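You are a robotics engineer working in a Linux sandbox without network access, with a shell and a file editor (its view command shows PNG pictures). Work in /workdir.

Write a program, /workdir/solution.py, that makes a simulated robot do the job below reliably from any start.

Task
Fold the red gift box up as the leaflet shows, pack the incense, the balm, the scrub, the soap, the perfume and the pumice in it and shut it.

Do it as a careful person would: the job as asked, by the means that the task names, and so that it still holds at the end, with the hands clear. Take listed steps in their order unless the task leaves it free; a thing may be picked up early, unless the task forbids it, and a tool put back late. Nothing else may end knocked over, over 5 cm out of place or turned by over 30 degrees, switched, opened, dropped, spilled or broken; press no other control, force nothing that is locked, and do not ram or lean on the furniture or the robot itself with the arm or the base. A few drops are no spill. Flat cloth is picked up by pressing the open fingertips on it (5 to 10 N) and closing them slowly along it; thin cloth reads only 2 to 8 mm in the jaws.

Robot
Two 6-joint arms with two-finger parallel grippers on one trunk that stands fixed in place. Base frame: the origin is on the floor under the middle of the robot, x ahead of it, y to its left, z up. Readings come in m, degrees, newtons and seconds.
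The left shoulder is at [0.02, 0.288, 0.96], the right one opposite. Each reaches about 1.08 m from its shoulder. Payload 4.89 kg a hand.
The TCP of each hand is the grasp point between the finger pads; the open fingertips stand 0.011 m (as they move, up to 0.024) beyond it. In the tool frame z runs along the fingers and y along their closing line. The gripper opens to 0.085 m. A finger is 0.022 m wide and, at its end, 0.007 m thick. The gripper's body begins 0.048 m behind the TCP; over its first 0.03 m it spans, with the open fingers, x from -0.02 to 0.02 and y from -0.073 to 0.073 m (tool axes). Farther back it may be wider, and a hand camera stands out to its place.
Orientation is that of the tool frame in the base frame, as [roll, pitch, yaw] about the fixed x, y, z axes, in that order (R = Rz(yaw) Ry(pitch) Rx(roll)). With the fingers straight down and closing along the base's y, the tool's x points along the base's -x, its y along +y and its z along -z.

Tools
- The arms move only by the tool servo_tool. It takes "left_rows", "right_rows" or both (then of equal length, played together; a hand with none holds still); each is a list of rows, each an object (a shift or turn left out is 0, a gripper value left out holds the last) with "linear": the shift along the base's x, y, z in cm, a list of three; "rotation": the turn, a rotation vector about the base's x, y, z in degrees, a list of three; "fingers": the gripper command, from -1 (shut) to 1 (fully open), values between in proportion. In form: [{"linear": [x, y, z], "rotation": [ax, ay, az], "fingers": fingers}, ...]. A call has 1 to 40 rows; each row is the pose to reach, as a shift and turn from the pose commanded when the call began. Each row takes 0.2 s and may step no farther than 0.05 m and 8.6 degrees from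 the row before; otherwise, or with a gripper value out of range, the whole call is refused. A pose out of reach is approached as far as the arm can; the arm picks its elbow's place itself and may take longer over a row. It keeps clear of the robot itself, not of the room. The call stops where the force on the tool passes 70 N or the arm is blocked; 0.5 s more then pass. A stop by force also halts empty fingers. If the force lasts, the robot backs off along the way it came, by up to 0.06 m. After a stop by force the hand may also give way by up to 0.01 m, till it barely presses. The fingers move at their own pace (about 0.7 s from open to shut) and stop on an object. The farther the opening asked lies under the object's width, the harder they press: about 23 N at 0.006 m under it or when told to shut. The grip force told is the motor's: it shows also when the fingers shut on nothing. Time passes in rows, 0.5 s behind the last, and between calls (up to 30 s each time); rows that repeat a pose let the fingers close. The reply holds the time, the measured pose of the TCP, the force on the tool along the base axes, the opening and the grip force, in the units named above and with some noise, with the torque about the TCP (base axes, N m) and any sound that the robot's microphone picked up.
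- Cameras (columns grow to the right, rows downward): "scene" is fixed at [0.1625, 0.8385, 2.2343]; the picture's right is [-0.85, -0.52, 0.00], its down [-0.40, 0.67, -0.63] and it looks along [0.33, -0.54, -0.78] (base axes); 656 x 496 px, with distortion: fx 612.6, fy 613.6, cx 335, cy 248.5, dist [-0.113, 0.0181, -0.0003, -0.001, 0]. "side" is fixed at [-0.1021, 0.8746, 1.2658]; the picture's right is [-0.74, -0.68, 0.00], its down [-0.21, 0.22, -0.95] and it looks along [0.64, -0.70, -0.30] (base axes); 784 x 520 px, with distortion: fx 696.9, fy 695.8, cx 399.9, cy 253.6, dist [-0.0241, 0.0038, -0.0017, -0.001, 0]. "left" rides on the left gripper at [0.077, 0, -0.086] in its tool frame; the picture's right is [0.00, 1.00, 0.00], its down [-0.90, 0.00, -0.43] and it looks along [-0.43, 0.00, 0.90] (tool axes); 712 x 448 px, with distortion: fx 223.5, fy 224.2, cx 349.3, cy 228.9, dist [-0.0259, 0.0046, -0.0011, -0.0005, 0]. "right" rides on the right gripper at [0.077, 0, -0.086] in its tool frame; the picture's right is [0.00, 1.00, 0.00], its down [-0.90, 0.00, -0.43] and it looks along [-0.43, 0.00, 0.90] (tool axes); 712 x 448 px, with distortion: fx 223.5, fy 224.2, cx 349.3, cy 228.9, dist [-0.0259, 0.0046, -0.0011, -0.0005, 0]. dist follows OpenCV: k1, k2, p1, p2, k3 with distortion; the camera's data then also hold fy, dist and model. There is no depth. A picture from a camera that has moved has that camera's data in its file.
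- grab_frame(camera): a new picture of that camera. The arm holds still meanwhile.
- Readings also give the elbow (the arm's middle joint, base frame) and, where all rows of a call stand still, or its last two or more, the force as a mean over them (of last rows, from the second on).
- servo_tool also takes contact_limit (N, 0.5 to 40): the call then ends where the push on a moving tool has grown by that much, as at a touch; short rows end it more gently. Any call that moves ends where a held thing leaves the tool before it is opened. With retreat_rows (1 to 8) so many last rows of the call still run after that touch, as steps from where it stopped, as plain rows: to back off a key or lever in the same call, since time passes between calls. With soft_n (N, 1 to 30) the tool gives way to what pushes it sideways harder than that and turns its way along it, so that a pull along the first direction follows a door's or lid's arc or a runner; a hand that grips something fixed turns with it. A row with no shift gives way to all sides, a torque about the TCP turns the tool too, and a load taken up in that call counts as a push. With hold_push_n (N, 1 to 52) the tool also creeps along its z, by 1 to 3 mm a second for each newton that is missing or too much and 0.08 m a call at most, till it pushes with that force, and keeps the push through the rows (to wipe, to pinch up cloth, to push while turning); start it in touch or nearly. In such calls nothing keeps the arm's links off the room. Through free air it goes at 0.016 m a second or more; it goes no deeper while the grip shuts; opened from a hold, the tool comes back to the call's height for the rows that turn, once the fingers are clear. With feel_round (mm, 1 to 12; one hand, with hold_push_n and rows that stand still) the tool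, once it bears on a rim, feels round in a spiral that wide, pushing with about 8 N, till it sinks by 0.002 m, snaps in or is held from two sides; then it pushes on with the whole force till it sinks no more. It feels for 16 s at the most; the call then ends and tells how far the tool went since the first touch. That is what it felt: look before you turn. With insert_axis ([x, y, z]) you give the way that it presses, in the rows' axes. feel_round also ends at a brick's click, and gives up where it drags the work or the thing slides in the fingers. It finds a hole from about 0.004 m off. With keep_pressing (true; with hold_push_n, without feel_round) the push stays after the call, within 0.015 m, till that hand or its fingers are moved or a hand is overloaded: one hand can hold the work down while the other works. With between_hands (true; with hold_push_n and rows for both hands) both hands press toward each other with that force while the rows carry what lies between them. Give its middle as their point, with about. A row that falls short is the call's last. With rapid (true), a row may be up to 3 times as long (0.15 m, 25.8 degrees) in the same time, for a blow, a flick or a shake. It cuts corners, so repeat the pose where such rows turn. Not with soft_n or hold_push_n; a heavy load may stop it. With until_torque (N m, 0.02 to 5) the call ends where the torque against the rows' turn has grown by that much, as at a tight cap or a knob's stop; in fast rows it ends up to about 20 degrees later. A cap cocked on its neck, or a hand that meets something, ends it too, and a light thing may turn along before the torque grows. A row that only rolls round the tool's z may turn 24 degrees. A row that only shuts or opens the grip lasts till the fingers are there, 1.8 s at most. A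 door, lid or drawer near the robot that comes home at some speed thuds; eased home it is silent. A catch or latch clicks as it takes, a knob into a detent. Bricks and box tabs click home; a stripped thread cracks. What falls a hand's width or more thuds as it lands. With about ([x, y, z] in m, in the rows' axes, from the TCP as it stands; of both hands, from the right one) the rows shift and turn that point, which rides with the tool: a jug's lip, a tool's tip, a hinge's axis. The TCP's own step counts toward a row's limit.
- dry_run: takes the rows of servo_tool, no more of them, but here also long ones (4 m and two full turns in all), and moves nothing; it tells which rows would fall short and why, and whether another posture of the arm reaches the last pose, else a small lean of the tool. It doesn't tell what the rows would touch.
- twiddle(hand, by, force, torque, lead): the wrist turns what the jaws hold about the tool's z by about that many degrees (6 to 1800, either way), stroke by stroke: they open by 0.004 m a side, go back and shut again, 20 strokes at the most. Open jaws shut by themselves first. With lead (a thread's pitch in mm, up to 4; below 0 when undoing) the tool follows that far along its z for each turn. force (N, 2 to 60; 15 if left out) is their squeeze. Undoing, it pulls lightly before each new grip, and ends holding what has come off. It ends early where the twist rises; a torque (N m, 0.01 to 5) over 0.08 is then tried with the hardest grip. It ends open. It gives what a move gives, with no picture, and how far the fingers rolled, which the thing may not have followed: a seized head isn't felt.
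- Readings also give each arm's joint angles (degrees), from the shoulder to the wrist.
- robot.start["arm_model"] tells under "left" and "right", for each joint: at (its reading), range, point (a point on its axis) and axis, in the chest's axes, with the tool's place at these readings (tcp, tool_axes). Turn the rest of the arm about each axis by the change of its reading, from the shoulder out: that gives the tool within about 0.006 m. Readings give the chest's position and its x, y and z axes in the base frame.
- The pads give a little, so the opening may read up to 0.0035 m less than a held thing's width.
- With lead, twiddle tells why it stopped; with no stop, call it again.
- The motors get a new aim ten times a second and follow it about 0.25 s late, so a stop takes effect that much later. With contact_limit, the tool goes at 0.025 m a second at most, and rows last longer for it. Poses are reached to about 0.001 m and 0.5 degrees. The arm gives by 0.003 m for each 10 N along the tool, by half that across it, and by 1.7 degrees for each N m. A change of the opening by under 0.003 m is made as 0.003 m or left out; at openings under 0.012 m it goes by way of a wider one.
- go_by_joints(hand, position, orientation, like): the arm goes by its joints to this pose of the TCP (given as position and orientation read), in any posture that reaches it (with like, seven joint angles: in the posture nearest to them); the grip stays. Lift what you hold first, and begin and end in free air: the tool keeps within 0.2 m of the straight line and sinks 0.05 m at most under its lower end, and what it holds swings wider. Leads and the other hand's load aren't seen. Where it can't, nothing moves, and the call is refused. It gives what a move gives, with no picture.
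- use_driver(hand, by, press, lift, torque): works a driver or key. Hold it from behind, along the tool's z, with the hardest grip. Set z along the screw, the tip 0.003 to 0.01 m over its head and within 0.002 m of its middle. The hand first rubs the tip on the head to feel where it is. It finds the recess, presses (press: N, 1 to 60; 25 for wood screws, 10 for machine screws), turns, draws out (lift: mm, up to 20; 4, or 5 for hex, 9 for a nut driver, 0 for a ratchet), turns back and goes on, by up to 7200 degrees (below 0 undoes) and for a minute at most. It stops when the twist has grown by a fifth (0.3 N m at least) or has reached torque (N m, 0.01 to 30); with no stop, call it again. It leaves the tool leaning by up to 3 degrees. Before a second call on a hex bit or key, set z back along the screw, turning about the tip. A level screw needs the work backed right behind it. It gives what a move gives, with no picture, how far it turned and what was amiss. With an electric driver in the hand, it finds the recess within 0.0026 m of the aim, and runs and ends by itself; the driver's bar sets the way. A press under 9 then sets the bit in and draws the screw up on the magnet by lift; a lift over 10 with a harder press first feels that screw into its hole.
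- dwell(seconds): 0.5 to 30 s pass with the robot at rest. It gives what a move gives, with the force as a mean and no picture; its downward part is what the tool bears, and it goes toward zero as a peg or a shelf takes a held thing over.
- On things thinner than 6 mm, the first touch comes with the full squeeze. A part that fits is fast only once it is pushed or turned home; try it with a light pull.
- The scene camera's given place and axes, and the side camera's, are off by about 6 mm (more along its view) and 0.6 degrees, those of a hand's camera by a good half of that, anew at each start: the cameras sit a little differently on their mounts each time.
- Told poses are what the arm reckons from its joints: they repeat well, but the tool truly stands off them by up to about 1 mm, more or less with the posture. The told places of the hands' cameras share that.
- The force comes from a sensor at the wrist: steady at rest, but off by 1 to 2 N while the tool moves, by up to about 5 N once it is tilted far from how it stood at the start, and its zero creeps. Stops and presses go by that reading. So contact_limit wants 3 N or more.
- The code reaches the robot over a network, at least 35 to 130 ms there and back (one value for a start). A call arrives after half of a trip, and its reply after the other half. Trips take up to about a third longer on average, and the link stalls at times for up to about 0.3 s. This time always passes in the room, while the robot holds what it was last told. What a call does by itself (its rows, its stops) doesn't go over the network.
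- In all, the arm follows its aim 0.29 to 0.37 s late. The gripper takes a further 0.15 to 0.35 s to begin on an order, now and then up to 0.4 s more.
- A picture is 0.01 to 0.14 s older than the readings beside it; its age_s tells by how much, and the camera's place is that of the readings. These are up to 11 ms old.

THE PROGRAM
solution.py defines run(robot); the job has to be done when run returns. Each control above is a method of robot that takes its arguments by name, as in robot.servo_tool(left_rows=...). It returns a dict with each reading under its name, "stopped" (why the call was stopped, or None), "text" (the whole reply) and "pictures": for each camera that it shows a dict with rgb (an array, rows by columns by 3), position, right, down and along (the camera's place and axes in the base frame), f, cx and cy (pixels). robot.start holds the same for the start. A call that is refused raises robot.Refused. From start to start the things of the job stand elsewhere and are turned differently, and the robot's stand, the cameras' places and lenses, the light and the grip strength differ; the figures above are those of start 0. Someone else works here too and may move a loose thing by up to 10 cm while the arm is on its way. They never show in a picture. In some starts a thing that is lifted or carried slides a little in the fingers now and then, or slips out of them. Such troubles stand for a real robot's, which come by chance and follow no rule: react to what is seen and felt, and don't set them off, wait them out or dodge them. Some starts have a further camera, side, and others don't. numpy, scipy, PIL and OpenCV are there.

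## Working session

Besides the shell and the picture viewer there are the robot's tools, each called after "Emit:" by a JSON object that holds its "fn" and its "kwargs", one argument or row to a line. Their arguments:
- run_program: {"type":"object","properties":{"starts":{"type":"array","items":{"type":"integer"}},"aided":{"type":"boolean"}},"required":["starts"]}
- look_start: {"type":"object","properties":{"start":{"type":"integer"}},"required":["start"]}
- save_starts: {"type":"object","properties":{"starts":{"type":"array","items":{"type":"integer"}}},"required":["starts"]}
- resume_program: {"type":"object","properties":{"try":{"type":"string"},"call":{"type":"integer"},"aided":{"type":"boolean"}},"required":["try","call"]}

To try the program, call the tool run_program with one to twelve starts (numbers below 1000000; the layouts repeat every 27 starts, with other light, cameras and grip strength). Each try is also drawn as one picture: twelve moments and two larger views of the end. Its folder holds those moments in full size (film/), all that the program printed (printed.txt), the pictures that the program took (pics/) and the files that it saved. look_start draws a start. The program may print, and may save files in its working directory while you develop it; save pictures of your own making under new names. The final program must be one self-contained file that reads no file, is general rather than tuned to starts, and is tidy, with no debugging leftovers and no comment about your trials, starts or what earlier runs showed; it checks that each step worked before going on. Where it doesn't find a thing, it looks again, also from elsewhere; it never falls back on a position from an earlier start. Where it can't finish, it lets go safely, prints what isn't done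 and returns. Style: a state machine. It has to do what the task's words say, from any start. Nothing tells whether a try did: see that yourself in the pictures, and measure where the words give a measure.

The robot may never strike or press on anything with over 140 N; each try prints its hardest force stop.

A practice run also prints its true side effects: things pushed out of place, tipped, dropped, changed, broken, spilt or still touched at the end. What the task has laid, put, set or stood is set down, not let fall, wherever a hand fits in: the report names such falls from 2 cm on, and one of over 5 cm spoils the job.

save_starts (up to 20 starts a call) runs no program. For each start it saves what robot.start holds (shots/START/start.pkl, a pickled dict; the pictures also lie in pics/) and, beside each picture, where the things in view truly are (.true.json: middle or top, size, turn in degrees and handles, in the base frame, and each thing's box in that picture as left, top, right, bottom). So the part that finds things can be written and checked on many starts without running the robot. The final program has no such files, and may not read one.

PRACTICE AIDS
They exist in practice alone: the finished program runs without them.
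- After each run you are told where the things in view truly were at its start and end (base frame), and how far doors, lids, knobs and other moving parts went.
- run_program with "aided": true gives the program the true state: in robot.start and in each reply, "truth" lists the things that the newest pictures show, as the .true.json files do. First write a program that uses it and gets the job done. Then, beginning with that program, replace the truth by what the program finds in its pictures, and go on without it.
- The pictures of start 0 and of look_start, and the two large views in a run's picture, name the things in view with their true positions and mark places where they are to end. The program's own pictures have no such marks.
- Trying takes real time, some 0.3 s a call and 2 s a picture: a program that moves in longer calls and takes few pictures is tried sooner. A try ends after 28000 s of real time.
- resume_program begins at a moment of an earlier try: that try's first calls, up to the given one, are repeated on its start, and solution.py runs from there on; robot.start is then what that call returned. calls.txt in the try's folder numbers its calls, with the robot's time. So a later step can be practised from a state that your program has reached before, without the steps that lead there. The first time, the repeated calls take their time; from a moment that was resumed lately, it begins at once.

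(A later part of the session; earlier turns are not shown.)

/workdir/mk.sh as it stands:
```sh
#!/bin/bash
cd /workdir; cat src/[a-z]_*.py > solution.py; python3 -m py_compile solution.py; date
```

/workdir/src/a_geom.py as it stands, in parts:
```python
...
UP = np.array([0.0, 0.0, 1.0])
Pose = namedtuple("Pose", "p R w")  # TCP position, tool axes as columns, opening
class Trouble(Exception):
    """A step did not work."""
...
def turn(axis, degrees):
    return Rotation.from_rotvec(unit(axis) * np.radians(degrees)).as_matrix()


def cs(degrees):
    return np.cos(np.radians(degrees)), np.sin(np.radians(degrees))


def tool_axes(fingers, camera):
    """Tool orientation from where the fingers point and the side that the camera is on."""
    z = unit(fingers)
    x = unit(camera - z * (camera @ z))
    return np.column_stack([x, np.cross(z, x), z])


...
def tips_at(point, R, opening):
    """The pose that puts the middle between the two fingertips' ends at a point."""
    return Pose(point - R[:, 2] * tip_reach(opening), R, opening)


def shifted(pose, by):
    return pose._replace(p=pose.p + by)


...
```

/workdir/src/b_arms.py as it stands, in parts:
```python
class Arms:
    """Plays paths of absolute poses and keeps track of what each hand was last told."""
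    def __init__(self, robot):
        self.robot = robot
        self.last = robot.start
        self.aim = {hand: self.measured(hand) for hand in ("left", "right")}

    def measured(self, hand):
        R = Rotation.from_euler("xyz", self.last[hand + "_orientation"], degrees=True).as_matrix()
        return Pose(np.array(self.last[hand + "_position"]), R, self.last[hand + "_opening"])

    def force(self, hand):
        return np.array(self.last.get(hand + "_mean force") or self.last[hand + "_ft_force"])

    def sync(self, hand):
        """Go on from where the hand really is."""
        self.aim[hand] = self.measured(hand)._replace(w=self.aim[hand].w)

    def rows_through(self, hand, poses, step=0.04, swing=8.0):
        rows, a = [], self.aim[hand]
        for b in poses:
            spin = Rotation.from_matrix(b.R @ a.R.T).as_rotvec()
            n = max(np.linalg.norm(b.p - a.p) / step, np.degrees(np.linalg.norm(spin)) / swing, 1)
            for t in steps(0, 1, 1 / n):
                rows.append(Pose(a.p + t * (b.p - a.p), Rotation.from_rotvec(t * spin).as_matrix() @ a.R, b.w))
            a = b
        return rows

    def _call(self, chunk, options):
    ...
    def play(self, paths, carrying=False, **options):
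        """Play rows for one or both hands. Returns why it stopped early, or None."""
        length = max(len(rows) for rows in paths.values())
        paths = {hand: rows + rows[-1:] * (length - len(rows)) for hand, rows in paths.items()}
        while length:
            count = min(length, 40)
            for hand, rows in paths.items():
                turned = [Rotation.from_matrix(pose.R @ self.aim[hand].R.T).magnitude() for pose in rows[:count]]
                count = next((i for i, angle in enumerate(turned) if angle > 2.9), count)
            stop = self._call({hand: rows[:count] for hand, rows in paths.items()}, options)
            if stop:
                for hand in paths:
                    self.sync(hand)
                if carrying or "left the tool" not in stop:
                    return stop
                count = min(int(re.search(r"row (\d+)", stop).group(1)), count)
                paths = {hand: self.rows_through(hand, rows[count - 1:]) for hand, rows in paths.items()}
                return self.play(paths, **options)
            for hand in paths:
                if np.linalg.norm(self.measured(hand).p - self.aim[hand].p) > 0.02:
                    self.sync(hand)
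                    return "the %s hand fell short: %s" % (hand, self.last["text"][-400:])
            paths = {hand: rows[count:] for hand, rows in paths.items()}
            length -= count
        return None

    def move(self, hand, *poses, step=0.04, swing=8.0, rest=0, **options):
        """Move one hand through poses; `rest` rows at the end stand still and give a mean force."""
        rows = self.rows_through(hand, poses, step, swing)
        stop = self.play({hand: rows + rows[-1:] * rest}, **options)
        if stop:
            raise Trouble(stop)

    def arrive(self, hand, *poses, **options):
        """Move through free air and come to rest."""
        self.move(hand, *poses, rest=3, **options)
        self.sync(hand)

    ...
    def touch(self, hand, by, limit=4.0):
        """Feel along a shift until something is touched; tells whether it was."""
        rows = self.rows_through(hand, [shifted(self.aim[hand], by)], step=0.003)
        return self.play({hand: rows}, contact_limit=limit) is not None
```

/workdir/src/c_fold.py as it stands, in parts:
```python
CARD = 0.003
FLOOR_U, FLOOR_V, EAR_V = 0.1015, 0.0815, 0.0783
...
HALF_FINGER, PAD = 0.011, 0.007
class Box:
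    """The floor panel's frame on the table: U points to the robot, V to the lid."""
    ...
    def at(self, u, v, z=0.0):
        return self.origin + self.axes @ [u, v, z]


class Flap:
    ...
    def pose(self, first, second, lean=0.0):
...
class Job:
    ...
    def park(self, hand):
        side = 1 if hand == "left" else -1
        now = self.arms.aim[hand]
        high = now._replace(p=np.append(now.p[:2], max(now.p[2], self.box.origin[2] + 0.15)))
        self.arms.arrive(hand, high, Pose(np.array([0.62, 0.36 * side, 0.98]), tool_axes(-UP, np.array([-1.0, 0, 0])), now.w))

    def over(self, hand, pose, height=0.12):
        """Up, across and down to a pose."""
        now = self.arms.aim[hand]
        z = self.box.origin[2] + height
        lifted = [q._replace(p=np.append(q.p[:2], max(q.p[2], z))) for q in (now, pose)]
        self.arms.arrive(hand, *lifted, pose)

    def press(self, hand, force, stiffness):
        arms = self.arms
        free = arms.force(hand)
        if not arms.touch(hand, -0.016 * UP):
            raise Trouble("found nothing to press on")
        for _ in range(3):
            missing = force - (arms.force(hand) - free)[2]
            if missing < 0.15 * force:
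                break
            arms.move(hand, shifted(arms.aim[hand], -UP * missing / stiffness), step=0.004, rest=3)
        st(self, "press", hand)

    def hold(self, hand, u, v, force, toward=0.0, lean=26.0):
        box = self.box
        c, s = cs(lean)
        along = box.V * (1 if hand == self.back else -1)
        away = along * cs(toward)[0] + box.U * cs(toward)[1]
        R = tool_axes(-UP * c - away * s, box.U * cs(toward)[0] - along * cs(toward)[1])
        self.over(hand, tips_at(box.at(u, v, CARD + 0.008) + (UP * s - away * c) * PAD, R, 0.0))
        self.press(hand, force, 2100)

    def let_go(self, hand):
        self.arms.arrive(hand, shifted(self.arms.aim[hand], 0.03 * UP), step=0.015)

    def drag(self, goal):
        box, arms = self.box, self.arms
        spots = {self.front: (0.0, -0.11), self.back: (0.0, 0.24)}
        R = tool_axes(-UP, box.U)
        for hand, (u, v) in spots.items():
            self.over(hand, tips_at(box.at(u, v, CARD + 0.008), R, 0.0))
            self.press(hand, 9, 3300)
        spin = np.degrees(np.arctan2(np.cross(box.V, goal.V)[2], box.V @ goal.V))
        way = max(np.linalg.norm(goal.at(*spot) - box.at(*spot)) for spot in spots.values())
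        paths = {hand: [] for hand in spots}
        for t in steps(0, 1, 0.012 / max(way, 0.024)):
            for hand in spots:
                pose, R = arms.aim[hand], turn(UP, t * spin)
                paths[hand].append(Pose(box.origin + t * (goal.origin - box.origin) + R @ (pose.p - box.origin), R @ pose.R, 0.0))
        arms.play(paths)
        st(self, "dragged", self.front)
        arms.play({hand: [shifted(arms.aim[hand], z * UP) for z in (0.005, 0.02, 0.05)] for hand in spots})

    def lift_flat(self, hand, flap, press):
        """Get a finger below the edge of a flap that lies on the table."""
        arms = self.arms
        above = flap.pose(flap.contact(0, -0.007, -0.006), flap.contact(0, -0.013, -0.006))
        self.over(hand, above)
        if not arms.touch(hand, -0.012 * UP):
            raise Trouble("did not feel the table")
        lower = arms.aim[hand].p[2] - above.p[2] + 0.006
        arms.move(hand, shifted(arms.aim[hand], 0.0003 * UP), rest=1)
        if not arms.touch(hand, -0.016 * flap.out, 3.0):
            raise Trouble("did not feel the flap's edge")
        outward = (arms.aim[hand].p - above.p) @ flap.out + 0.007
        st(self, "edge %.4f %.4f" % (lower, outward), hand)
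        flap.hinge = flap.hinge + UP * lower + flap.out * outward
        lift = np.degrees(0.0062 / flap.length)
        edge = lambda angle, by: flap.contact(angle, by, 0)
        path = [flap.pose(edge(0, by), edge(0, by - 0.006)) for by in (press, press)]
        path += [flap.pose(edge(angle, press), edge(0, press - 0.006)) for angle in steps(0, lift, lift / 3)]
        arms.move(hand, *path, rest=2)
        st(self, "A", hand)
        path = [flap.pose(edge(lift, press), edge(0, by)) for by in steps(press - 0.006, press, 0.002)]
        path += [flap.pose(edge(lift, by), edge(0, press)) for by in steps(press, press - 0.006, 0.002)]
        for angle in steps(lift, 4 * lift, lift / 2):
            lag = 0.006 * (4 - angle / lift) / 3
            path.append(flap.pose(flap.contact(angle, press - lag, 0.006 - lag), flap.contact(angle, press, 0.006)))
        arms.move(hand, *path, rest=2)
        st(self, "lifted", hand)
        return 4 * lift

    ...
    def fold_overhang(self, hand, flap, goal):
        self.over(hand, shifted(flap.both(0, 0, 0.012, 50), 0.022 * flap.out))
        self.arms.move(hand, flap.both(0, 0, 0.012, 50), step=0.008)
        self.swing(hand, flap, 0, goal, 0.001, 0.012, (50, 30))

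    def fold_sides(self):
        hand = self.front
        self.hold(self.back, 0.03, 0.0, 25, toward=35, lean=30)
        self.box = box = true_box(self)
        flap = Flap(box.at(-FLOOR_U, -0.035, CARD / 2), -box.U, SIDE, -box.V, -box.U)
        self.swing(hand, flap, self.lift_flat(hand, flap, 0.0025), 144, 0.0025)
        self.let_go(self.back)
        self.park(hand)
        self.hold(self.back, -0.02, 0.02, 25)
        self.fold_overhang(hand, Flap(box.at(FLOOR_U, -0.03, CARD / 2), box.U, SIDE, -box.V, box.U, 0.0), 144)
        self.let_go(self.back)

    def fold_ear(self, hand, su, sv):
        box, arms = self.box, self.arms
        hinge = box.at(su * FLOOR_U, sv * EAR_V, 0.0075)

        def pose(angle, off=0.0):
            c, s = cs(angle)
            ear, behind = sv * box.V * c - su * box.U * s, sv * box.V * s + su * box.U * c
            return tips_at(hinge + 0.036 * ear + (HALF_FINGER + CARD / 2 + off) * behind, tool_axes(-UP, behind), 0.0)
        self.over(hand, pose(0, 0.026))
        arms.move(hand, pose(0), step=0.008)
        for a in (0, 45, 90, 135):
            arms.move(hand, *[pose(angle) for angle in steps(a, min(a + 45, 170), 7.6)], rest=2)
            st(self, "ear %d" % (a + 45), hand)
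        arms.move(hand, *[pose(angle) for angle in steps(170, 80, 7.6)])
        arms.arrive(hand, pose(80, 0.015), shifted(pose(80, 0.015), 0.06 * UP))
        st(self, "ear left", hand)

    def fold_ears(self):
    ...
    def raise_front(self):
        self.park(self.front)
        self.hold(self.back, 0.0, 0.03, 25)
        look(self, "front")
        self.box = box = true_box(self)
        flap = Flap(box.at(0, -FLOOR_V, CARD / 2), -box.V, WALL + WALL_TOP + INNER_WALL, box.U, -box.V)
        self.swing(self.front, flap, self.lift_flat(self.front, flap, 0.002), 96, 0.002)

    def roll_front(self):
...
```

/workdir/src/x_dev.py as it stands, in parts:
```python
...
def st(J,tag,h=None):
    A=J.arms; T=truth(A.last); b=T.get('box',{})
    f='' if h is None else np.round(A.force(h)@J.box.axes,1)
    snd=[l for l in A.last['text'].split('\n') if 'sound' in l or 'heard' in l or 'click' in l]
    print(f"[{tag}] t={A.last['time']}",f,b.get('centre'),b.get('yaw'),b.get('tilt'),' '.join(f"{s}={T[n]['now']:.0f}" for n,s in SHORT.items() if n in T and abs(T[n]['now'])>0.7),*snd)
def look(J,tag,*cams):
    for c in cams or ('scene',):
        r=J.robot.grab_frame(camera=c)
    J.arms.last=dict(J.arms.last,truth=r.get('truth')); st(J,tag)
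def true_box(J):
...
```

```bash
cd /workdir && python3 - <<'E'
s=open('src/b_arms.py').read()
chain='''

class Chain:
    """One arm's kinematics, from the robot's own arm model."""

    def __init__(self, model, chest):
        self.used = [i for i, axis in enumerate(model["axis"]) if any(axis)]
        self.angles, self.limits, self.axes = (np.array(model[key])[self.used] for key in ("at", "range", "axis"))
        self.points = np.array(model["point"])[self.used] + chest
        self.tcp, self.tool = np.array(model["tcp"]) + chest, np.array(model["tool_axes"]).T

    def forward(self, joints):
        R, shift, points, axes = np.eye(3), np.zeros(3), [], []
        for point, axis, change in zip(self.points, self.axes, joints - self.angles):
            points.append(R @ point + shift)
            axes.append(R @ axis)
            joint = turn(axis, change)
            shift, R = shift + R @ (point - joint @ point), R @ joint
        return R @ self.tcp + shift, R @ self.tool, np.array(points), np.array(axes)

    def solve(self, pose):
        """Joint angles for a pose, or None where it is out of reach or near a joint's limit."""
        joints = self.angles.copy()
        for _ in range(40):
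            p, R, points, axes = self.forward(joints)
            error = np.r_[pose.p - p, 0.3 * Rotation.from_matrix(pose.R @ R.T).as_rotvec()]
            if np.linalg.norm(error) < 2e-4:
                joints[5] = (joints[5] + 180) % 360 - 180
                inside = (joints > self.limits[:, 0] + 4) & (joints < self.limits[:, 1] - 4)
                return joints if inside.all() else None
            J = np.vstack([np.cross(axes, p - points).T, 0.3 * axes.T])
            change = np.degrees(J.T @ np.linalg.solve(J @ J.T + 1e-4 * np.eye(6), error))
            joints += change * min(1, 25 / np.abs(change[:5]).max())
        return None
'''
s=chain+s
s=s.replace('''        self.aim = {hand: self.measured(hand) for hand in ("left", "right")}
''','''        self.aim = {hand: self.measured(hand) for hand in HANDS}
        self.chain = {hand: Chain(robot.start["arm_model"][hand], robot.start["chest position"]) for hand in HANDS}
''')
s=s.replace('''    def rows_through(''','''    def halfway(self, hand, goal):
        """An orientation on the way to a pose that keeps the wrist within its range."""
        chain = self.chain[hand]
        joints = chain.solve(goal)
        if joints is None:
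            raise Trouble("the %s hand can't reach %s" % (hand, goal.p.round(3)))
        return chain.forward((joints + np.array(self.last[hand + "_joint angles"])[chain.used]) / 2)[1]

    def rows_through(''')
s=s.replace('''self.last["text"][-400:])''','''[l for l in self.last["text"].split("\\n") if not re.match(r"(left|right)_|chest", l)])''')
open('src/b_arms.py','w').write(s)
s=open('src/a_geom.py').read()
s=s.replace('UP = np','HANDS = ("left", "right")\nUP = np')
open('src/a_geom.py','w').write(s)
s=open('src/c_fold.py').read()
s=s.replace('''        now = self.arms.aim[hand]
        high = now._replace(p=np.append(now.p[:2], max(now.p[2], self.box.origin[2] + 0.15)))
        self.arms.arrive(hand, high, Pose(np.array([0.62, 0.36 * side, 0.98]), tool_axes(-UP, np.array([-1.0, 0, 0])), now.w))
''','''        self.over(hand, Pose(np.array([0.62, 0.36 * side, 0.92]), tool_axes(-UP, np.array([-1.0, 0, 0])), self.arms.aim[hand].w))
''')
s=s.replace('''        lifted = [q._replace(p=np.append(q.p[:2], max(q.p[2], z))) for q in (now, pose)]
        self.arms.arrive(hand, *lifted, pose)
''','''        a, b = [q._replace(p=np.append(q.p[:2], max(q.p[2], z))) for q in (now, pose)]
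        self.arms.arrive(hand, a, Pose((a.p + b.p) / 2, self.arms.halfway(hand, pose), b.w), b, pose)
''')
s=s.replace('''        arms.play(paths)
        st(self, "dragged", self.front)
''','''        st(self, "before", self.front)
        print(arms.play(paths), arms.last['text'])
        st(self, "dragged", self.front)
''')
s=s.replace("SIDE, -box.V, -box.U)","SIDE, -box.V, box.U)")
s=s.replace("tool_axes(-UP, behind), 0.0)","tool_axes(-UP, behind + 0.2 * sv * box.V * (angle < 5)), 0.0)")
s=s.replace('''        arms.move(hand, shifted(arms.aim[hand], 0.0003 * UP), rest=1)
        if not arms.touch(hand, -0.016 * flap.out, 3.0):''','''        arms.move(hand, shifted(arms.aim[hand], 0.0006 * UP), rest=3)
        st(self, "table", hand)
        if not arms.touch(hand, -0.016 * flap.out, 4.0):''')
s=s.replace('''        st(self, "edge %.4f %.4f" % (lower, outward), hand)
''','''        st(self, "edge %.4f %.4f %s" % (lower, outward, arms.last["stopped"]), hand)
''')
open('src/c_fold.py','w').write(s)
E
python3 -c "
import pickle; s=pickle.load(open('/workdir/shots/0/start.pkl','rb')); print(s.keys())"
cat > src/z_run.py <<'E'


def run(robot):
    J=Job(robot)
    goal=Box(np.array([0.69,0.04,0.74]),np.array([0,-1.0,0]))
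    J.drag(goal); look(J,'dragged'); J.box=true_box(J); print(J.box.origin,J.box.V)
    if J.box.origin[0]>0.70: J.drag(goal); look(J,'dragged'); J.box=true_box(J); print(J.box.origin,J.box.V)
    J.park(J.front)
    J.fold_sides(); look(J,'sides')
    J.fold_ears()
    J.raise_front(); look(J,'raised')
    J.roll_front()
E
./mk.sh
```

```text
dict_keys(['stopped', 'text', 'time', 'left_position', 'left_orientation', 'left_ft_force', 'left_ft_torque', 'left_opening', 'left_finger_force', 'left_joint angles', 'left_elbow', 'right_position', 'right_orientation', 'right_ft_force', 'right_ft_torque', 'right_opening', 'right_finger_force', 'right_joint angles', 'right_elbow', 'chest position', 'chest axes', 'pictures', 'arm_model'])
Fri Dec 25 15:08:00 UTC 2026
```

Emit:
{"fn": "run_program", "kwargs": {
  "starts": [3],
  "aided": true
}}

```text
start 3: the program ran to its end; ended at 288 s after 130 calls; force stops 0; side effects: gift set is still touched; picture: runs/014_start3/film.png
truly, at the start (base frame, m): red gift box middle [0.755, 0.047, 0.741], turned -175.0 degrees; incense middle [1.02, 0.349, 0.751], turned 4.0 degrees; red gift box inside top [0.755, 0.045, 0.743], turned -175.0 degrees; balm middle [0.828, 0.366, 0.751], turned 72.0 degrees; scrub middle [0.908, 0.261, 0.751], turned 23.0 degrees; soap middle [0.93, -0.348, 0.75], turned -129.0 degrees; perfume middle [0.732, -0.415, 0.751], turned -44.0 degrees; pumice middle [0.83, -0.407, 0.749], turned -4.0 degrees; red gift box right lid wing middle [0.658, -0.173, 0.741], turned to 0.0 degrees (shut 90.0, open 0.0); red gift box lid flap middle [0.782, -0.256, 0.741], turned to 0.0 degrees (shut 90.0, open 0.0); red gift box right back ear middle [0.639, -0.069, 0.741], turned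 to 0.0 degrees (shut 90.0, open 0.0); red gift box lid middle [0.773, -0.159, 0.741], turned to 0.0 degrees (shut 90.0, open 0.0); red gift box right front ear middle [0.62, 0.143, 0.741], turned to -0.0 degrees (shut 90.0, open 0.0); red gift box inner wall middle [0.741, 0.208, 0.741], turned to -0.0 degrees (shut 90.0, open 0.0); red gift box back wall middle [0.764, -0.059, 0.741], turned to -0.0 degrees (shut 90.0, open 0.0); red gift box wall top middle [0.743, 0.181, 0.741], turned to -0.0 degrees (shut 90.0, open 0.0)
truly, at the end (base frame, m): red gift box middle [0.69, 0.013, 0.741], turned -166.0 degrees; incense middle [1.02, 0.349, 0.751], turned 4.0 degrees; red gift box inside top [0.69, 0.011, 0.743], turned -166.0 degrees; balm middle [0.828, 0.366, 0.751], turned 72.0 degrees; scrub middle [0.908, 0.261, 0.751], turned 23.0 degrees; soap middle [0.93, -0.348, 0.75], turned -129.0 degrees; perfume middle [0.732, -0.415, 0.751], turned -44.0 degrees; pumice middle [0.83, -0.407, 0.749], turned -4.0 degrees; red gift box back wall middle [0.716, -0.09, 0.741], turned to 0.0 degrees (shut 90.0, open 0.0); red gift box left side middle [0.812, 0.044, 0.742], turned to 0.2 degrees (shut 90.0, open 0.0); red gift box right back ear middle [0.63, -0.085, 0.773], turned to 85.7 degrees (shut 90.0, open 0.0); red gift box front wall middle [0.663, 0.116, 0.741], turned to 0.0 degrees (shut 90.0, open 0.0); red gift box right side middle [0.584, -0.014, 0.765], turned to 73.5 degrees (shut 90.0, open 0.0); red gift box right front ear middle [0.582, 0.085, 0.772], turned to 52.4 degrees (shut 90.0, open 0.0); red gift box wall top middle [0.656, 0.143, 0.742], turned to 0.0 degrees (shut 90.0, open 0.0); red gift box inner wall middle [0.65, 0.169, 0.742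], turned to 0.0 degrees (shut 90.0, open 0.0)
truly, parts that move: red gift box right lid wing turns from 90 (shut) to 0 (open) degrees: 0 at the start, 0 to 0.1 on the way, 0.1 at the end; red gift box lid flap turns from 90 (shut) to 0 (open) degrees: 0 at the start, 0 to 0.1 on the way, 0.1 at the end; red gift box right back ear turns from 90 (shut) to 0 (open) degrees: 0 at the start, -16.8 to 164.8 on the way, 85.7 at the end; red gift box lid turns from 90 (shut) to 0 (open) degrees: 0 at the start, -0.1 to 0 on the way, -0 at the end; red gift box right front ear turns from 90 (shut) to 0 (open) degrees: -0 at the start, -16.8 to 94 on the way, 52.4 at the end; red gift box inner wall turns from 90 (shut) to 0 (open) degrees: -0 at the start, -0 to -0 on the way, 0 at the end; red gift box back wall turns from 90 (shut) to 0 (open) degrees: -0 at the start, -0.4 to 0.3 on the way, 0 at the end; red gift box wall top turns from 90 (shut) to 0 (open) degrees: -0 at the start, -0 to 0.2 on the way, 0 at the end
53 rbe=86
[press] t=227.5 [ 2.3  0.8 24. ] [0.686, 0.015, 0.741] -166.0 0 rs=74 rfe=53 rbe=86
[front] t=227.5  [0.686, 0.015, 0.741] -166.0 0 rs=74 rfe=53 rbe=86
[table] t=234.5 [-0.6 -0.4 -0.3] [0.686, 0.015, 0.741] -166.0 0 rs=74 rfe=53 rbe=86
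[edge 0.0001 0.0003 stopped in row 5 (left hand): the force on the tool changed by as much as was asked; the commanded pose now lies on the row's line, as far along as the tool got] t=236.1 [-0.3 -0.3 -0.6] [0.687, 0.013, 0.741] -166.0 0 rs=74 rfe=53 rbe=86
[A] t=238.1 [ 0.2 -0.4 -1.1] [0.687, 0.012, 0.741] -166.0 0 rs=74 rfe=53 rbe=86
[lifted] t=241.6 [-0.4 -0.1 -0.7] [0.687, 0.012, 0.741] -166.0 0 rs=74 rfe=53 rbe=86
[swung] t=248.6 [-0.8 -0.4 -0.9] [0.687, 0.012, 0.741] -166.0 0 rs=74 rfe=53 rbe=86
[left] t=252.0 [-0.3 -0.3 -0.5] [0.687, 0.012, 0.741] -166.0 0 rs=74 rfe=53 rbe=86
[raised] t=252.0  [0.687, 0.012, 0.741] -166.0 0 rs=74 rfe=53 rbe=86
[wall] t=261.0 [-0.1 -0.5 -0.4] [0.688, 0.012, 0.741] -166.0 0 rs=74 rfe=52 rbe=86
[roll 15 0.0600] t=262.8 [-0.5 -0.5 -1. ] [0.688, 0.012, 0.741] -166.0 0 rs=74 rfe=52 rbe=86
[roll 30 0.0600] t=264.6 [-0.3 -1.  -0.6] [0.688, 0.012, 0.741] -166.0 0 rs=74 rfe=52 rbe=86
[roll 45 0.0600] t=266.5 [-0.2 -0.5 -0.6] [0.688, 0.012, 0.741] -166.0 0 rs=74 rfe=52 rbe=86
[roll 60 0.0600] t=268.3 [-0.4 -0.4 -0.8] [0.688, 0.012, 0.741] -166.0 0 rs=74 rfe=52 rbe=86
[roll 75 0.0600] t=270.1 [-0.2 -0.4 -0.5] [0.688, 0.012, 0.741] -166.0 0 rs=74 rfe=52 rbe=86
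[roll 90 0.0480] t=272.0 [ 0.1 -0.6 -0.9] [0.688, 0.012, 0.741] -166.0 0 rs=74 rfe=52 rbe=86
[roll 105 0.0416] t=273.8 [ 1.4 -9.5  9. ] [0.688, 0.011, 0.741] -166.0 0 rs=74 rfe=52 rbe=86
[roll 120 0.0384] t=275.6 [ 0.5 -9.1  8.8] [0.689, 0.011, 0.741] -166.0 0 rs=74 rfe=52 rbe=86
[rolled] t=275.6  [0.689, 0.011, 0.741] -166.0 0 rs=74 rfe=52 rbe=86
[roll 135 0.0336] t=277.5 [ 1.  -7.9  8.8] [0.689, 0.012, 0.741] -166.0 0 rs=74 rfe=52 rbe=86
[roll 150 0.0272] t=279.4 [ 0.2 -5.1  6.2] [0.689, 0.012, 0.741] -166.0 0 rs=74 rfe=52 rbe=86
[roll 165 0.0196] t=281.2 [ 1.  -4.6  5.1] [0.689, 0.012, 0.741] -166.0 0 rs=74 rfe=52 rbe=86
[roll 180 0.0092] t=283.6 [-0.1 -0.  -0.6] [0.689, 0.013, 0.741] -166.0 0 rs=74 rfe=52 rbe=86
[pinch 0.0092] t=285.3 [-0.8 -0.9 -0.6] [0.689, 0.012, 0.741] -166.0 0 rs=74 rfe=52 rbe=86
[open] t=286.7 [-0.3 -2.7 -1.7] [0.689, 0.013, 0.741] -166.0 0 rs=74 rfe=52 rbe=86
[up] t=288.3 [-0.2 -0.7 -0.5] [0.69, 0.013, 0.741] -166.0 0 rs=74 rfe=52 rbe=86
[front] t=288.3  [0.69, 0.013, 0.741] -166.0 0 rs=74 rfe=52 rbe=86
```

```bash
cd /workdir && head -85 runs/014_start3/printed.txt | grep -v -E "^(left|right)_|^chest" | sed 's/stopped in row.*got//' | cut -c1-150
```

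```text
[press] t=8.2 [ 1.7 -1.1  8. ] [0.755, 0.047, 0.741] -175.0 0 
[press] t=17.9 [ 2.6 -0.2  8.2] [0.755, 0.047, 0.741] -175.0 0 
[before] t=17.9 [-0.6 -0.3 -0.2] [0.755, 0.047, 0.741] -175.0 0 
None time: 20.1
left joints allow a turn about the tool's z of: [180.0, -160.0]
right joints allow a turn about the tool's z of: [160.0, -180.0]
[dragged] t=20.1 [-0.4 -1.5  1.1] [0.721, 0.042, 0.742] 180.0 0 
[dragged] t=21.3  [0.72, 0.042, 0.742] 179.0 0 
[0.72   0.0417 0.74  ] [-0.0115 -0.9999  0.    ]
[press] t=28.9 [ 2.6 -1.5  8.5] [0.72, 0.042, 0.742] 179.0 0 
[press] t=37.4 [2.5 0.2 8.9] [0.72, 0.042, 0.742] 179.0 0 
[before] t=37.4 [ 0.2 -0.6  0.1] [0.72, 0.042, 0.742] 179.0 0 
None time: 38.6
left joints allow a turn about the tool's z of: [180.0, -160.0]
right joints allow a turn about the tool's z of: [160.0, -180.0]
[dragged] t=38.6 [-1.5 -1.2  1.7] [0.707, 0.041, 0.742] 178.0 0 
[dragged] t=39.9  [0.707, 0.04, 0.742] 178.0 0 
[0.7069 0.0404 0.74  ] [-0.0346 -0.9994  0.    ]
[press] t=50.3 [ 2.5  1.3 21.5] [0.707, 0.04, 0.741] 178.0 0 
[table] t=57.2 [ 0.  -0.  -0.6] [0.707, 0.04, 0.741] 178.0 0 
[edge 0.0001 -0.0011 ] t=58.8 [-0.3 -0.2 -0.7] [0.706, 0.04, 0.741] 178.0 0 
[A] t=60.8 [ 0.2 -0.8  0.1] [0.704, 0.04, 0.741] 179.0 0 
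[lifted] t=64.3 [ 0.2 -0.2 -0.6] [0.703, 0.04, 0.741] 179.0 0 
[swung] t=69.3 [-0.5 -0.4 -0.3] [0.703, 0.04, 0.741] 179.0 0 
[left] t=72.1 [ 0.  -0.7 -0.9] [0.703, 0.04, 0.741] 179.0 0 
[press] t=86.2 [ 4.5  1.4 24.4] [0.703, 0.04, 0.741] 179.0 0 
[swung] t=97.3 [10.3 -2.5  7.1] [0.705, 0.041, 0.741] 179.0 0 rs=143 rfe=-17 rbe=-17
[left] t=100.1 [ 0.1 -0.4 -0.4] [0.705, 0.041, 0.741] 179.0 0 rs=73 rfe=-3 rbe=-4
[sides] t=101.8  [0.704, 0.04, 0.741] 179.0 0 rs=73 rfe=-3 rbe=-4
[press] t=114.0 [ 6.2 -0.3 19. ] [0.704, 0.04, 0.741] 179.0 0 rs=73 rfe=-3
[ears] t=114.0  [0.704, 0.04, 0.741] 179.0 0 rs=73 rfe=-3
[ear 45] t=125.0 [ 0.  -0.2 -0.3] [0.704, 0.04, 0.742] 179.0 0 rfe=-3
[ear 90] t=127.3 [-0.4  0.1  0.1] [0.704, 0.04, 0.742] 179.0 0 rfe=-3
[ear 135] t=129.5 [ 0.2 -0.   0.1] [0.704, 0.04, 0.742] 179.0 0 rfe=-3
[ear 180] t=131.5 [ 0.4 -0.1 -0.2] [0.704, 0.04, 0.742] 179.0 0 rfe=-3
[ear left] t=136.4 [ 0.1 -0.4  0.1] [0.704, 0.04, 0.742] 179.0 0 rfe=-3
[ear 45] t=144.6 [0.9 1.3 0.5] [0.704, 0.04, 0.742] 179.0 0 rs=92 rfe=-3 rbe=45
[ear 90] t=147.6 [0.2 0.9 0.9] [0.704, 0.04, 0.742] 179.0 0 rs=91 rfe=-3 rbe=92
[ear 135] t=150.1 [-0.6  0.6  0.3] [0.704, 0.04, 0.742] 179.0 0 rs=75 rfe=-3 rbe=133
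[ear 180] t=152.1 [-1.1  0.  -0.6] [0.704, 0.04, 0.742] 179.0 0 rs=61 rfe=-3 rbe=165
[ear left] t=157.1 [ 0.3 -0.3  0.1] [0.704, 0.04, 0.742] 179.0 0 rs=61 rfe=-3 rbe=86
[press] t=171.3 [ 3.5  0.1 19.6] [0.704, 0.041, 0.741] 179.0 0 rs=61 rbe=86
[ears] t=171.3  [0.704, 0.041, 0.741] 179.0 0 rs=61 rbe=86
[ear 45] t=182.2 [-0.3 -0.8 -1. ] [0.704, 0.041, 0.741] 179.0 0 rbe=86
[ear 90] t=184.4 [-0.2 -0.9 -0.6] [0.704, 0.041, 0.741] 179.0 0 rbe=86
[ear 135] t=186.7 [-0.5 -0.2 -0.8] [0.704, 0.041, 0.741] 179.0 0 rbe=86
[ear 180] t=188.7 [-0.1 -0.4 -0.8] [0.704, 0.041, 0.741] 179.0 0 rbe=86
[ear left] t=193.6 [-0.1 -0.3 -0.8] [0.705, 0.041, 0.741] 179.0 0 rbe=86
[ear 45] t=201.7 [ 0.7 -1.3  2.7] [0.705, 0.041, 0.741] 179.0 0 rs=92 rfe=45 rbe=86
```

```bash
cd /workdir && grep -A6 "t=201.7" runs/014_start3/printed.txt | cut -c1-150; sed -n 88,105p runs/014_start3/calls.txt | tr '\n' ' '
```

```text
[ear 45] t=201.7 [ 0.7 -1.3  2.7] [0.705, 0.041, 0.741] 179.0 0 rs=92 rfe=45 rbe=86
[ear 90] t=204.0 [-1.8 -2.   2. ] [0.705, 0.041, 0.741] 179.0 0 rs=92 rfe=90 rbe=86
[ear 135] t=206.2 [  6.4 -18.9   3.6] [0.699, 0.024, 0.742] -175.0 0 rs=92 rfe=94 rbe=86
[ear 180] t=208.2 [-1.5 -8.8  1.7] [0.686, 0.014, 0.741] -166.0 0 rs=92 rfe=94 rbe=86
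[ear left] t=213.3 [ 0.3 -0.5 -1. ] [0.686, 0.014, 0.741] -166.0 0 rfe=53 rbe=86
[press] t=227.5 [ 2.3  0.8 24. ] [0.686, 0.015, 0.741] -166.0 0 rs=74 rfe=53 rbe=86
[front] t=227.5  [0.686, 0.015, 0.741] -166.0 0 rs=74 rfe=53 rbe=86
88 198.0 s servo_tool 89 199.5 s servo_tool 90 201.7 s servo_tool 91 204.0 s servo_tool 92 206.2 s servo_tool 93 208.2 s servo_tool 94 211.4 s servo_tool 95 213.3 s servo_tool 96 215.7 s servo_tool 97 219.8 s servo_tool 98 222.4 s servo_tool 99 224.2 s servo_tool 100 226.1 s servo_tool 101 227.5 s servo_tool 102 227.6 s grab_frame 103 231.6 s servo_tool 104 233.1 s servo_tool 105 234.5 s servo_tool 
```

View /workdir/runs/014_start3/film.png

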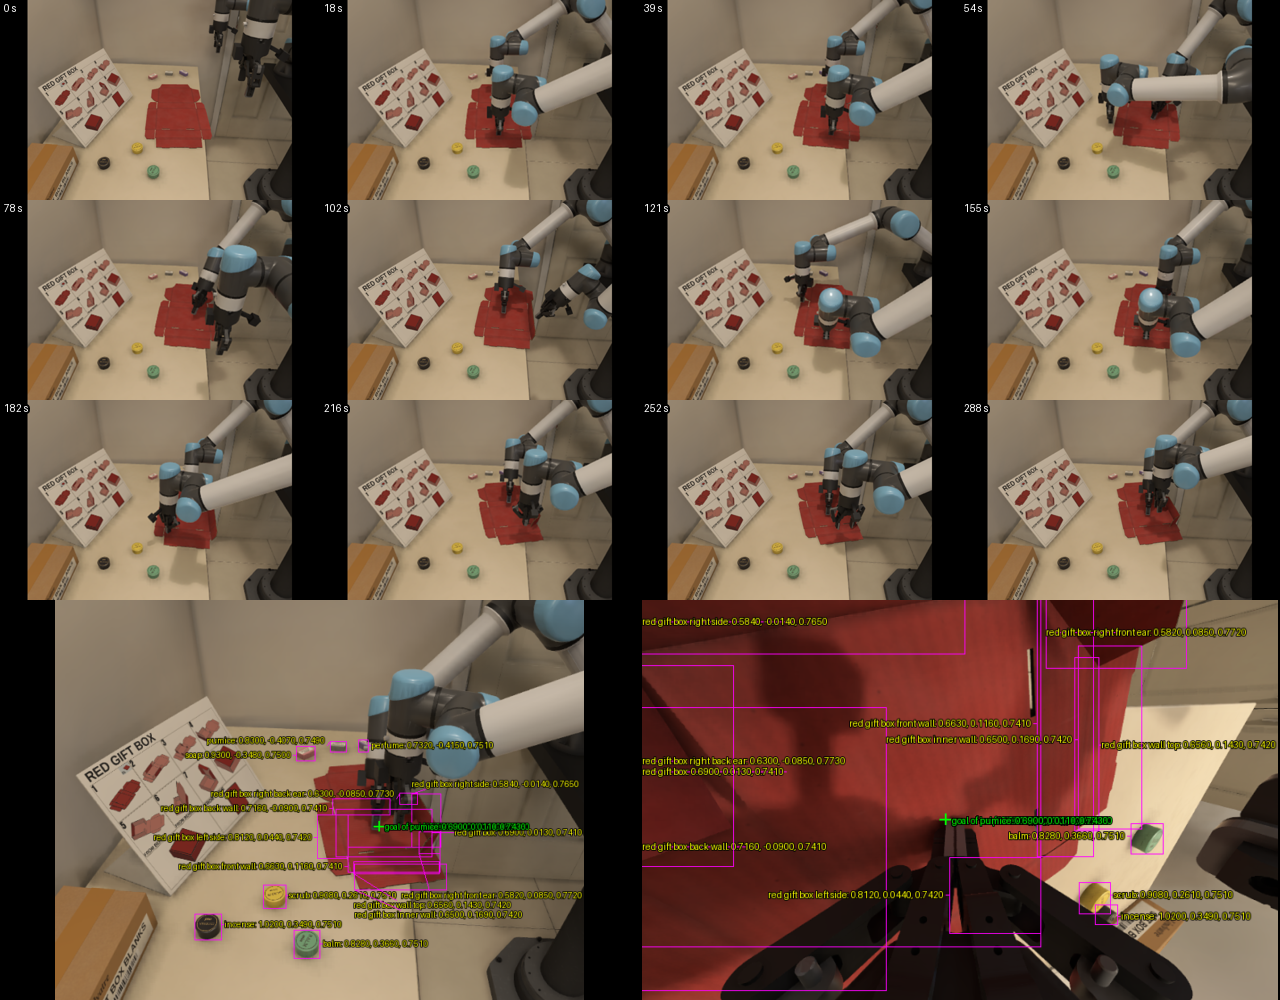

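```bash
cd /workdir
python3 - <<'E'
s=open('src/b_arms.py').read()
s=s.replace('''        self.chain = {''','''        self.pressing = {}
        self.chain = {''')
s=s.replace('''                if carrying or "left the tool" not in stop:
                    return stop
''','''                self.press_again([hand for hand in self.pressing if hand not in paths])
                if carrying or "left the tool" not in stop:
                    return stop
''')
s=s.replace('''    def move(self, hand''','''    def press_again(self, hands):
        """A stop of one hand makes the other give way too."""
        for hand in hands:
            self.sync(hand)
            self._call({hand: self.rows_through(hand, [self.pressing[hand]], step=0.005)}, {})

    def lean_on(self, hand, way, force, stiffness, reach):
        """Step along a direction until the hand pushes with a force. Returns how far it went to the first touch."""
        free, gone, push = self.force(hand), 0.0, 0.0
        while push < 0.85 * force:
            if gone > reach + force / stiffness:
                raise Trouble("the %s hand felt nothing to push on" % hand)
            step = (force - push) / stiffness
            self.move(hand, shifted(self.aim[hand], way * step), step=0.004, rest=3)
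            gone, push = gone + step, (free - self.force(hand)) @ way
        return gone - push / stiffness

    def move(self, hand''')
open('src/b_arms.py','w').write(s)
s=open('src/c_fold.py').read()
a=s.index('    def press(self'); b=s.index('    def hold(')
s=s[:a]+'''    def press(self, hand, force, stiffness):
        arms = self.arms
        if not arms.touch(hand, -0.016 * UP):
            raise Trouble("found nothing to press on")
        arms.lean_on(hand, -UP, force, stiffness, 0.006)
        arms.pressing[hand] = arms.aim[hand]
        st(self, "press", hand)

'''+s[b:]
s=s.replace('''    def let_go(self, hand):
''','''    def let_go(self, hand):
        self.arms.pressing.pop(hand)
''')
s=s.replace('''        print(arms.play(paths), arms.last['text'])
''','''        arms.pressing.clear()
        arms.play(paths)
''')
s=s.replace('''        if not arms.touch(hand, -0.012 * UP):
            raise Trouble("did not feel the table")
        lower = arms.aim[hand].p[2] - above.p[2] + 0.006
        arms.move(hand, shifted(arms.aim[hand], 0.0006 * UP), rest=3)
        st(self, "table", hand)
        if not arms.touch(hand, -0.016 * flap.out, 4.0):
            raise Trouble("did not feel the flap's edge")
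        outward = (arms.aim[hand].p - above.p) @ flap.out + 0.007
        st(self, "edge %.4f %.4f %s" % (lower, outward, arms.last["stopped"]), hand)
''','''        arms.move(hand, shifted(above, -0.0055 * UP), rest=3)
        lower = 0.0005 - arms.lean_on(hand, -UP, 5, 3300, 0.005)
        arms.move(hand, shifted(above, (lower - 0.0057) * UP), shifted(above, (lower - 0.0057) * UP - 0.005 * flap.out), rest=3)
        st(self, "table", hand)
        outward = 0.002 - arms.lean_on(hand, -flap.out, 8, 3300, 0.010)
        st(self, "edge %.4f %.4f" % (lower, outward), hand)
''')
s=s.replace("0.0025), 144, 0.0025)","0.0025), 160, 0.0025)").replace("box.U, 0.0), 144)","box.U, 0.0), 160)").replace("(50, 30))","(50, 15))")
a=s.index('    def fold_ear(self'); b=s.index('        for a in (0, 45')
s=s[:a]+'''    def fold_ear(self, hand, su, sv):
        box, arms = self.box, self.arms
        c, s = cs(8)
        axis, inward = UP * c + su * box.U * s, UP * s - su * box.U * c
        hinge = box.at(su * FLOOR_U, sv * EAR_V, 0.007)

        def pose(angle):
            c, s = cs(angle)
            ear, behind = sv * box.V * c + inward * s, sv * box.V * s - inward * c
            R = tool_axes(-axis, behind + 0.25 * sv * box.V * (angle < 5))
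            return tips_at(hinge + 0.036 * ear + (HALF_FINGER + CARD / 2) * behind, R, 0.0)
        self.over(hand, shifted(pose(0), 0.034 * su * box.U))
        arms.move(hand, pose(0), step=0.008)
'''+s[b:]
s=s.replace("arms.arrive(hand, pose(80, 0.015), shifted(pose(80, 0.015), 0.06 * UP))","arms.arrive(hand, *[shifted(pose(80), 0.015 * sv * box.V + z * UP) for z in (0, 0.06)])")
open('src/c_fold.py','w').write(s)
E
./mk.sh
```

```text
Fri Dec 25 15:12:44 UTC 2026
```

Emit:
{"fn": "run_program", "kwargs": {
  "starts": [3],
  "aided": true
}}

```text
start 3: the program ran to its end; ended at 314 s after 141 calls; force stops 0; side effects: gift set is still touched; picture: runs/015_start3/film.png
truly, at the start (base frame, m): red gift box middle [0.755, 0.047, 0.741], turned -175.0 degrees; incense middle [1.02, 0.349, 0.751], turned 4.0 degrees; red gift box inside top [0.755, 0.045, 0.743], turned -175.0 degrees; balm middle [0.828, 0.366, 0.751], turned 72.0 degrees; scrub middle [0.908, 0.261, 0.751], turned 23.0 degrees; soap middle [0.93, -0.348, 0.75], turned -129.0 degrees; perfume middle [0.732, -0.415, 0.751], turned -44.0 degrees; pumice middle [0.83, -0.407, 0.749], turned -4.0 degrees; red gift box right lid wing middle [0.658, -0.173, 0.741], turned to 0.0 degrees (shut 90.0, open 0.0); red gift box lid flap middle [0.782, -0.256, 0.741], turned to 0.0 degrees (shut 90.0, open 0.0); red gift box right back ear middle [0.639, -0.069, 0.741], turned to 0.0 degrees (shut 90.0, open 0.0); red gift box lid middle [0.773, -0.159, 0.741], turned to 0.0 degrees (shut 90.0, open 0.0); red gift box right front ear middle [0.62, 0.143, 0.741], turned to -0.0 degrees (shut 90.0, open 0.0); red gift box inner wall middle [0.741, 0.208, 0.741], turned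 to -0.0 degrees (shut 90.0, open 0.0); red gift box back wall middle [0.764, -0.059, 0.741], turned to -0.0 degrees (shut 90.0, open 0.0); red gift box wall top middle [0.743, 0.181, 0.741], turned to -0.0 degrees (shut 90.0, open 0.0)
truly, at the end (base frame, m): red gift box middle [0.699, 0.041, 0.741], turned -178.0 degrees; incense middle [1.02, 0.349, 0.751], turned 4.0 degrees; red gift box inside top [0.699, 0.039, 0.743], turned -178.0 degrees; balm middle [0.828, 0.366, 0.751], turned 72.0 degrees; scrub middle [0.908, 0.261, 0.751], turned 23.0 degrees; soap middle [0.93, -0.348, 0.75], turned -129.0 degrees; perfume middle [0.732, -0.415, 0.751], turned -44.0 degrees; pumice middle [0.83, -0.407, 0.749], turned -4.0 degrees; red gift box inner wall middle [0.696, 0.136, 0.814], turned to 1.5 degrees (shut 90.0, open 0.0); red gift box back wall middle [0.702, -0.065, 0.741], turned to 0.1 degrees (shut 90.0, open 0.0); red gift box wall top middle [0.696, 0.144, 0.788], turned to 44.7 degrees (shut 90.0, open 0.0); red gift box left back ear middle [0.783, -0.036, 0.772], turned to 87.5 degrees (shut 90.0, open 0.0); red gift box right back ear middle [0.62, -0.041, 0.772], turned to 87.9 degrees (shut 90.0, open 0.0); red gift box front wall middle [0.696, 0.134, 0.763], turned to 62.3 degrees (shut 90.0, open 0.0); red gift box left side middle [0.807, 0.044, 0.765], turned to 75.0 degrees (shut 90.0, open 0.0); red gift box right side middle [0.591, 0.038, 0.765], turned to 75.3 degrees (shut 90.0, open 0.0)
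truly, parts that move: red gift box right lid wing turns from 90 (shut) to 0 (open) degrees: 0 at the start, 0 to 0.1 on the way, 0.1 at the end; red gift box lid flap turns from 90 (shut) to 0 (open) degrees: 0 at the start, 0 to 0.1 on the way, 0.1 at the end; red gift box right back ear turns from 90 (shut) to 0 (open) degrees: 0 at the start, -40.2 to 168.6 on the way, 87.9 at the end; red gift box lid turns from 90 (shut) to 0 (open) degrees: 0 at the start, 0 to 0.1 on the way, -0 at the end; red gift box right front ear turns from 90 (shut) to 0 (open) degrees: -0 at the start, -40.3 to 168.1 on the way, 112.9 at the end; red gift box inner wall turns from 90 (shut) to 0 (open) degrees: -0 at the start, -0 to 13.7 on the way, 1.5 at the end; red gift box back wall turns from 90 (shut) to 0 (open) degrees: -0 at the start, -0.5 to 0.4 on the way, 0.1 at the end; red gift box wall top turns from 90 (shut) to 0 (open) degrees: -0 at the start, -0 to 78 on the way, 44.7 at the end
=88 fw=2 wt=1 iw=1
[lifted] t=257.9 [-2.  -5.4 -0.7] [0.698, 0.041, 0.741] -178.0 0 rs=74 ls=70 rbe=88 lbe=88 fw=8 wt=6 iw=5
[swung] t=264.9 [-0.3 -2.1 -0.2] [0.698, 0.041, 0.741] -178.0 0 rs=74 rfe=92 rbe=88 lbe=88 fw=91 wt=8 iw=7
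[left] t=268.4 [-0.  -0.4 -1.4] [0.699, 0.041, 0.741] -178.0 0 rs=74 ls=70 rbe=88 lbe=88 fw=44 wt=1 iw=1
[raised] t=268.4  [0.699, 0.041, 0.741] -178.0 0 rs=74 ls=70 rbe=88 lbe=88 fw=44 wt=1 iw=1
[wall] t=277.5 [ 0.  -1.9 -0.3] [0.699, 0.041, 0.741] -178.0 0 rs=74 ls=70 rbe=88 lbe=88 fw=88 wt=4 iw=3
[roll 15 0.0600] t=279.4 [-0.2 -2.  -0.1] [0.699, 0.041, 0.741] -178.0 0 rs=74 rfe=96 rbe=88 lbe=88 fw=92 wt=6 iw=5
[roll 30 0.0600] t=281.2 [ 0.1 -2.5  1.5] [0.699, 0.041, 0.741] -178.0 0 rfe=111 lfe=106 rbe=88 lbe=88 fw=95 wt=9 iw=7
[roll 45 0.0604] t=283.0 [ 0.2 -2.5  3. ] [0.699, 0.041, 0.741] -178.0 0 rfe=123 lfe=116 rbe=88 lbe=88 fw=98 wt=12 iw=9
[roll 60 0.0608] t=284.9 [-1.9 -3.6  1.4] [0.699, 0.041, 0.741] -178.0 0 rs=70 lfe=137 rbe=88 lbe=88 fw=103 wt=12 iw=10
[roll 75 0.0620] t=286.7 [ 0.4 -2.4  3.6] [0.699, 0.041, 0.741] -178.0 0 rfe=146 lfe=141 rbe=88 lbe=88 fw=105 wt=13 iw=11
[roll 90 0.0512] t=289.1 [ 0.4 -2.7  3.9] [0.699, 0.041, 0.741] -178.0 0 rfe=148 lfe=146 rbe=88 lbe=88 fw=108 wt=12 iw=10
[roll 105 0.0468] t=291.0 [ 1. -1.  7.] [0.699, 0.041, 0.741] -178.0 0 rfe=148 lfe=148 rbe=88 lbe=88 fw=109 wt=17 iw=12
[roll 120 0.0424] t=293.7 [0.3 2.6 8. ] [0.699, 0.041, 0.741] -178.0 0 rfe=120 lfe=120 rbe=88 lbe=88 fw=95 wt=44 iw=14
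[rolled] t=293.7  [0.699, 0.041, 0.741] -178.0 0 rfe=120 lfe=120 rbe=88 lbe=88 fw=95 wt=44 iw=14
[roll 135 0.0436] t=295.6 [ 1.2 -0.1 15.5] [0.699, 0.041, 0.741] -178.0 0 rfe=118 lfe=118 rbe=88 lbe=88 fw=91 wt=53 iw=14
[roll 150 0.0456] t=297.4 [ 0.7  2.3 15.7] [0.699, 0.041, 0.741] -178.0 0 rfe=118 lfe=118 rbe=88 lbe=88 fw=87 wt=61 iw=14
[roll 165 0.0472] t=299.3 [ 3.2  2.6 15.2] [0.699, 0.041, 0.741] -178.0 0 rfe=116 lfe=117 rbe=88 lbe=88 fw=81 wt=70 iw=14
[roll 180 0.0476] t=301.1 [ 1.8  2.  14.7] [0.699, 0.041, 0.741] -178.0 0 rfe=114 lfe=114 rbe=88 lbe=88 fw=76 wt=77 iw=14
[pinch 0.0480] t=302.8 [ 1.8 -0.7 14.5] [0.699, 0.041, 0.741] -178.0 0 rfe=115 lfe=116 rbe=88 lbe=88 fw=76 wt=78 iw=12
[open] t=309.7 [-2.   0.4 -0.3] [0.699, 0.041, 0.741] -178.0 0 rfe=113 lfe=113 rbe=88 lbe=88 fw=78 wt=78 iw=9
[up] t=313.7 [-0.4 -0.2 -1. ] [0.699, 0.041, 0.741] -178.0 0 rs=75 ls=75 rbe=88 lbe=88 fw=62 wt=45 iw=2
[front] t=313.7  [0.699, 0.041, 0.741] -178.0 0 rs=75 ls=75 rbe=88 lbe=88 fw=62 wt=45 iw=2
```

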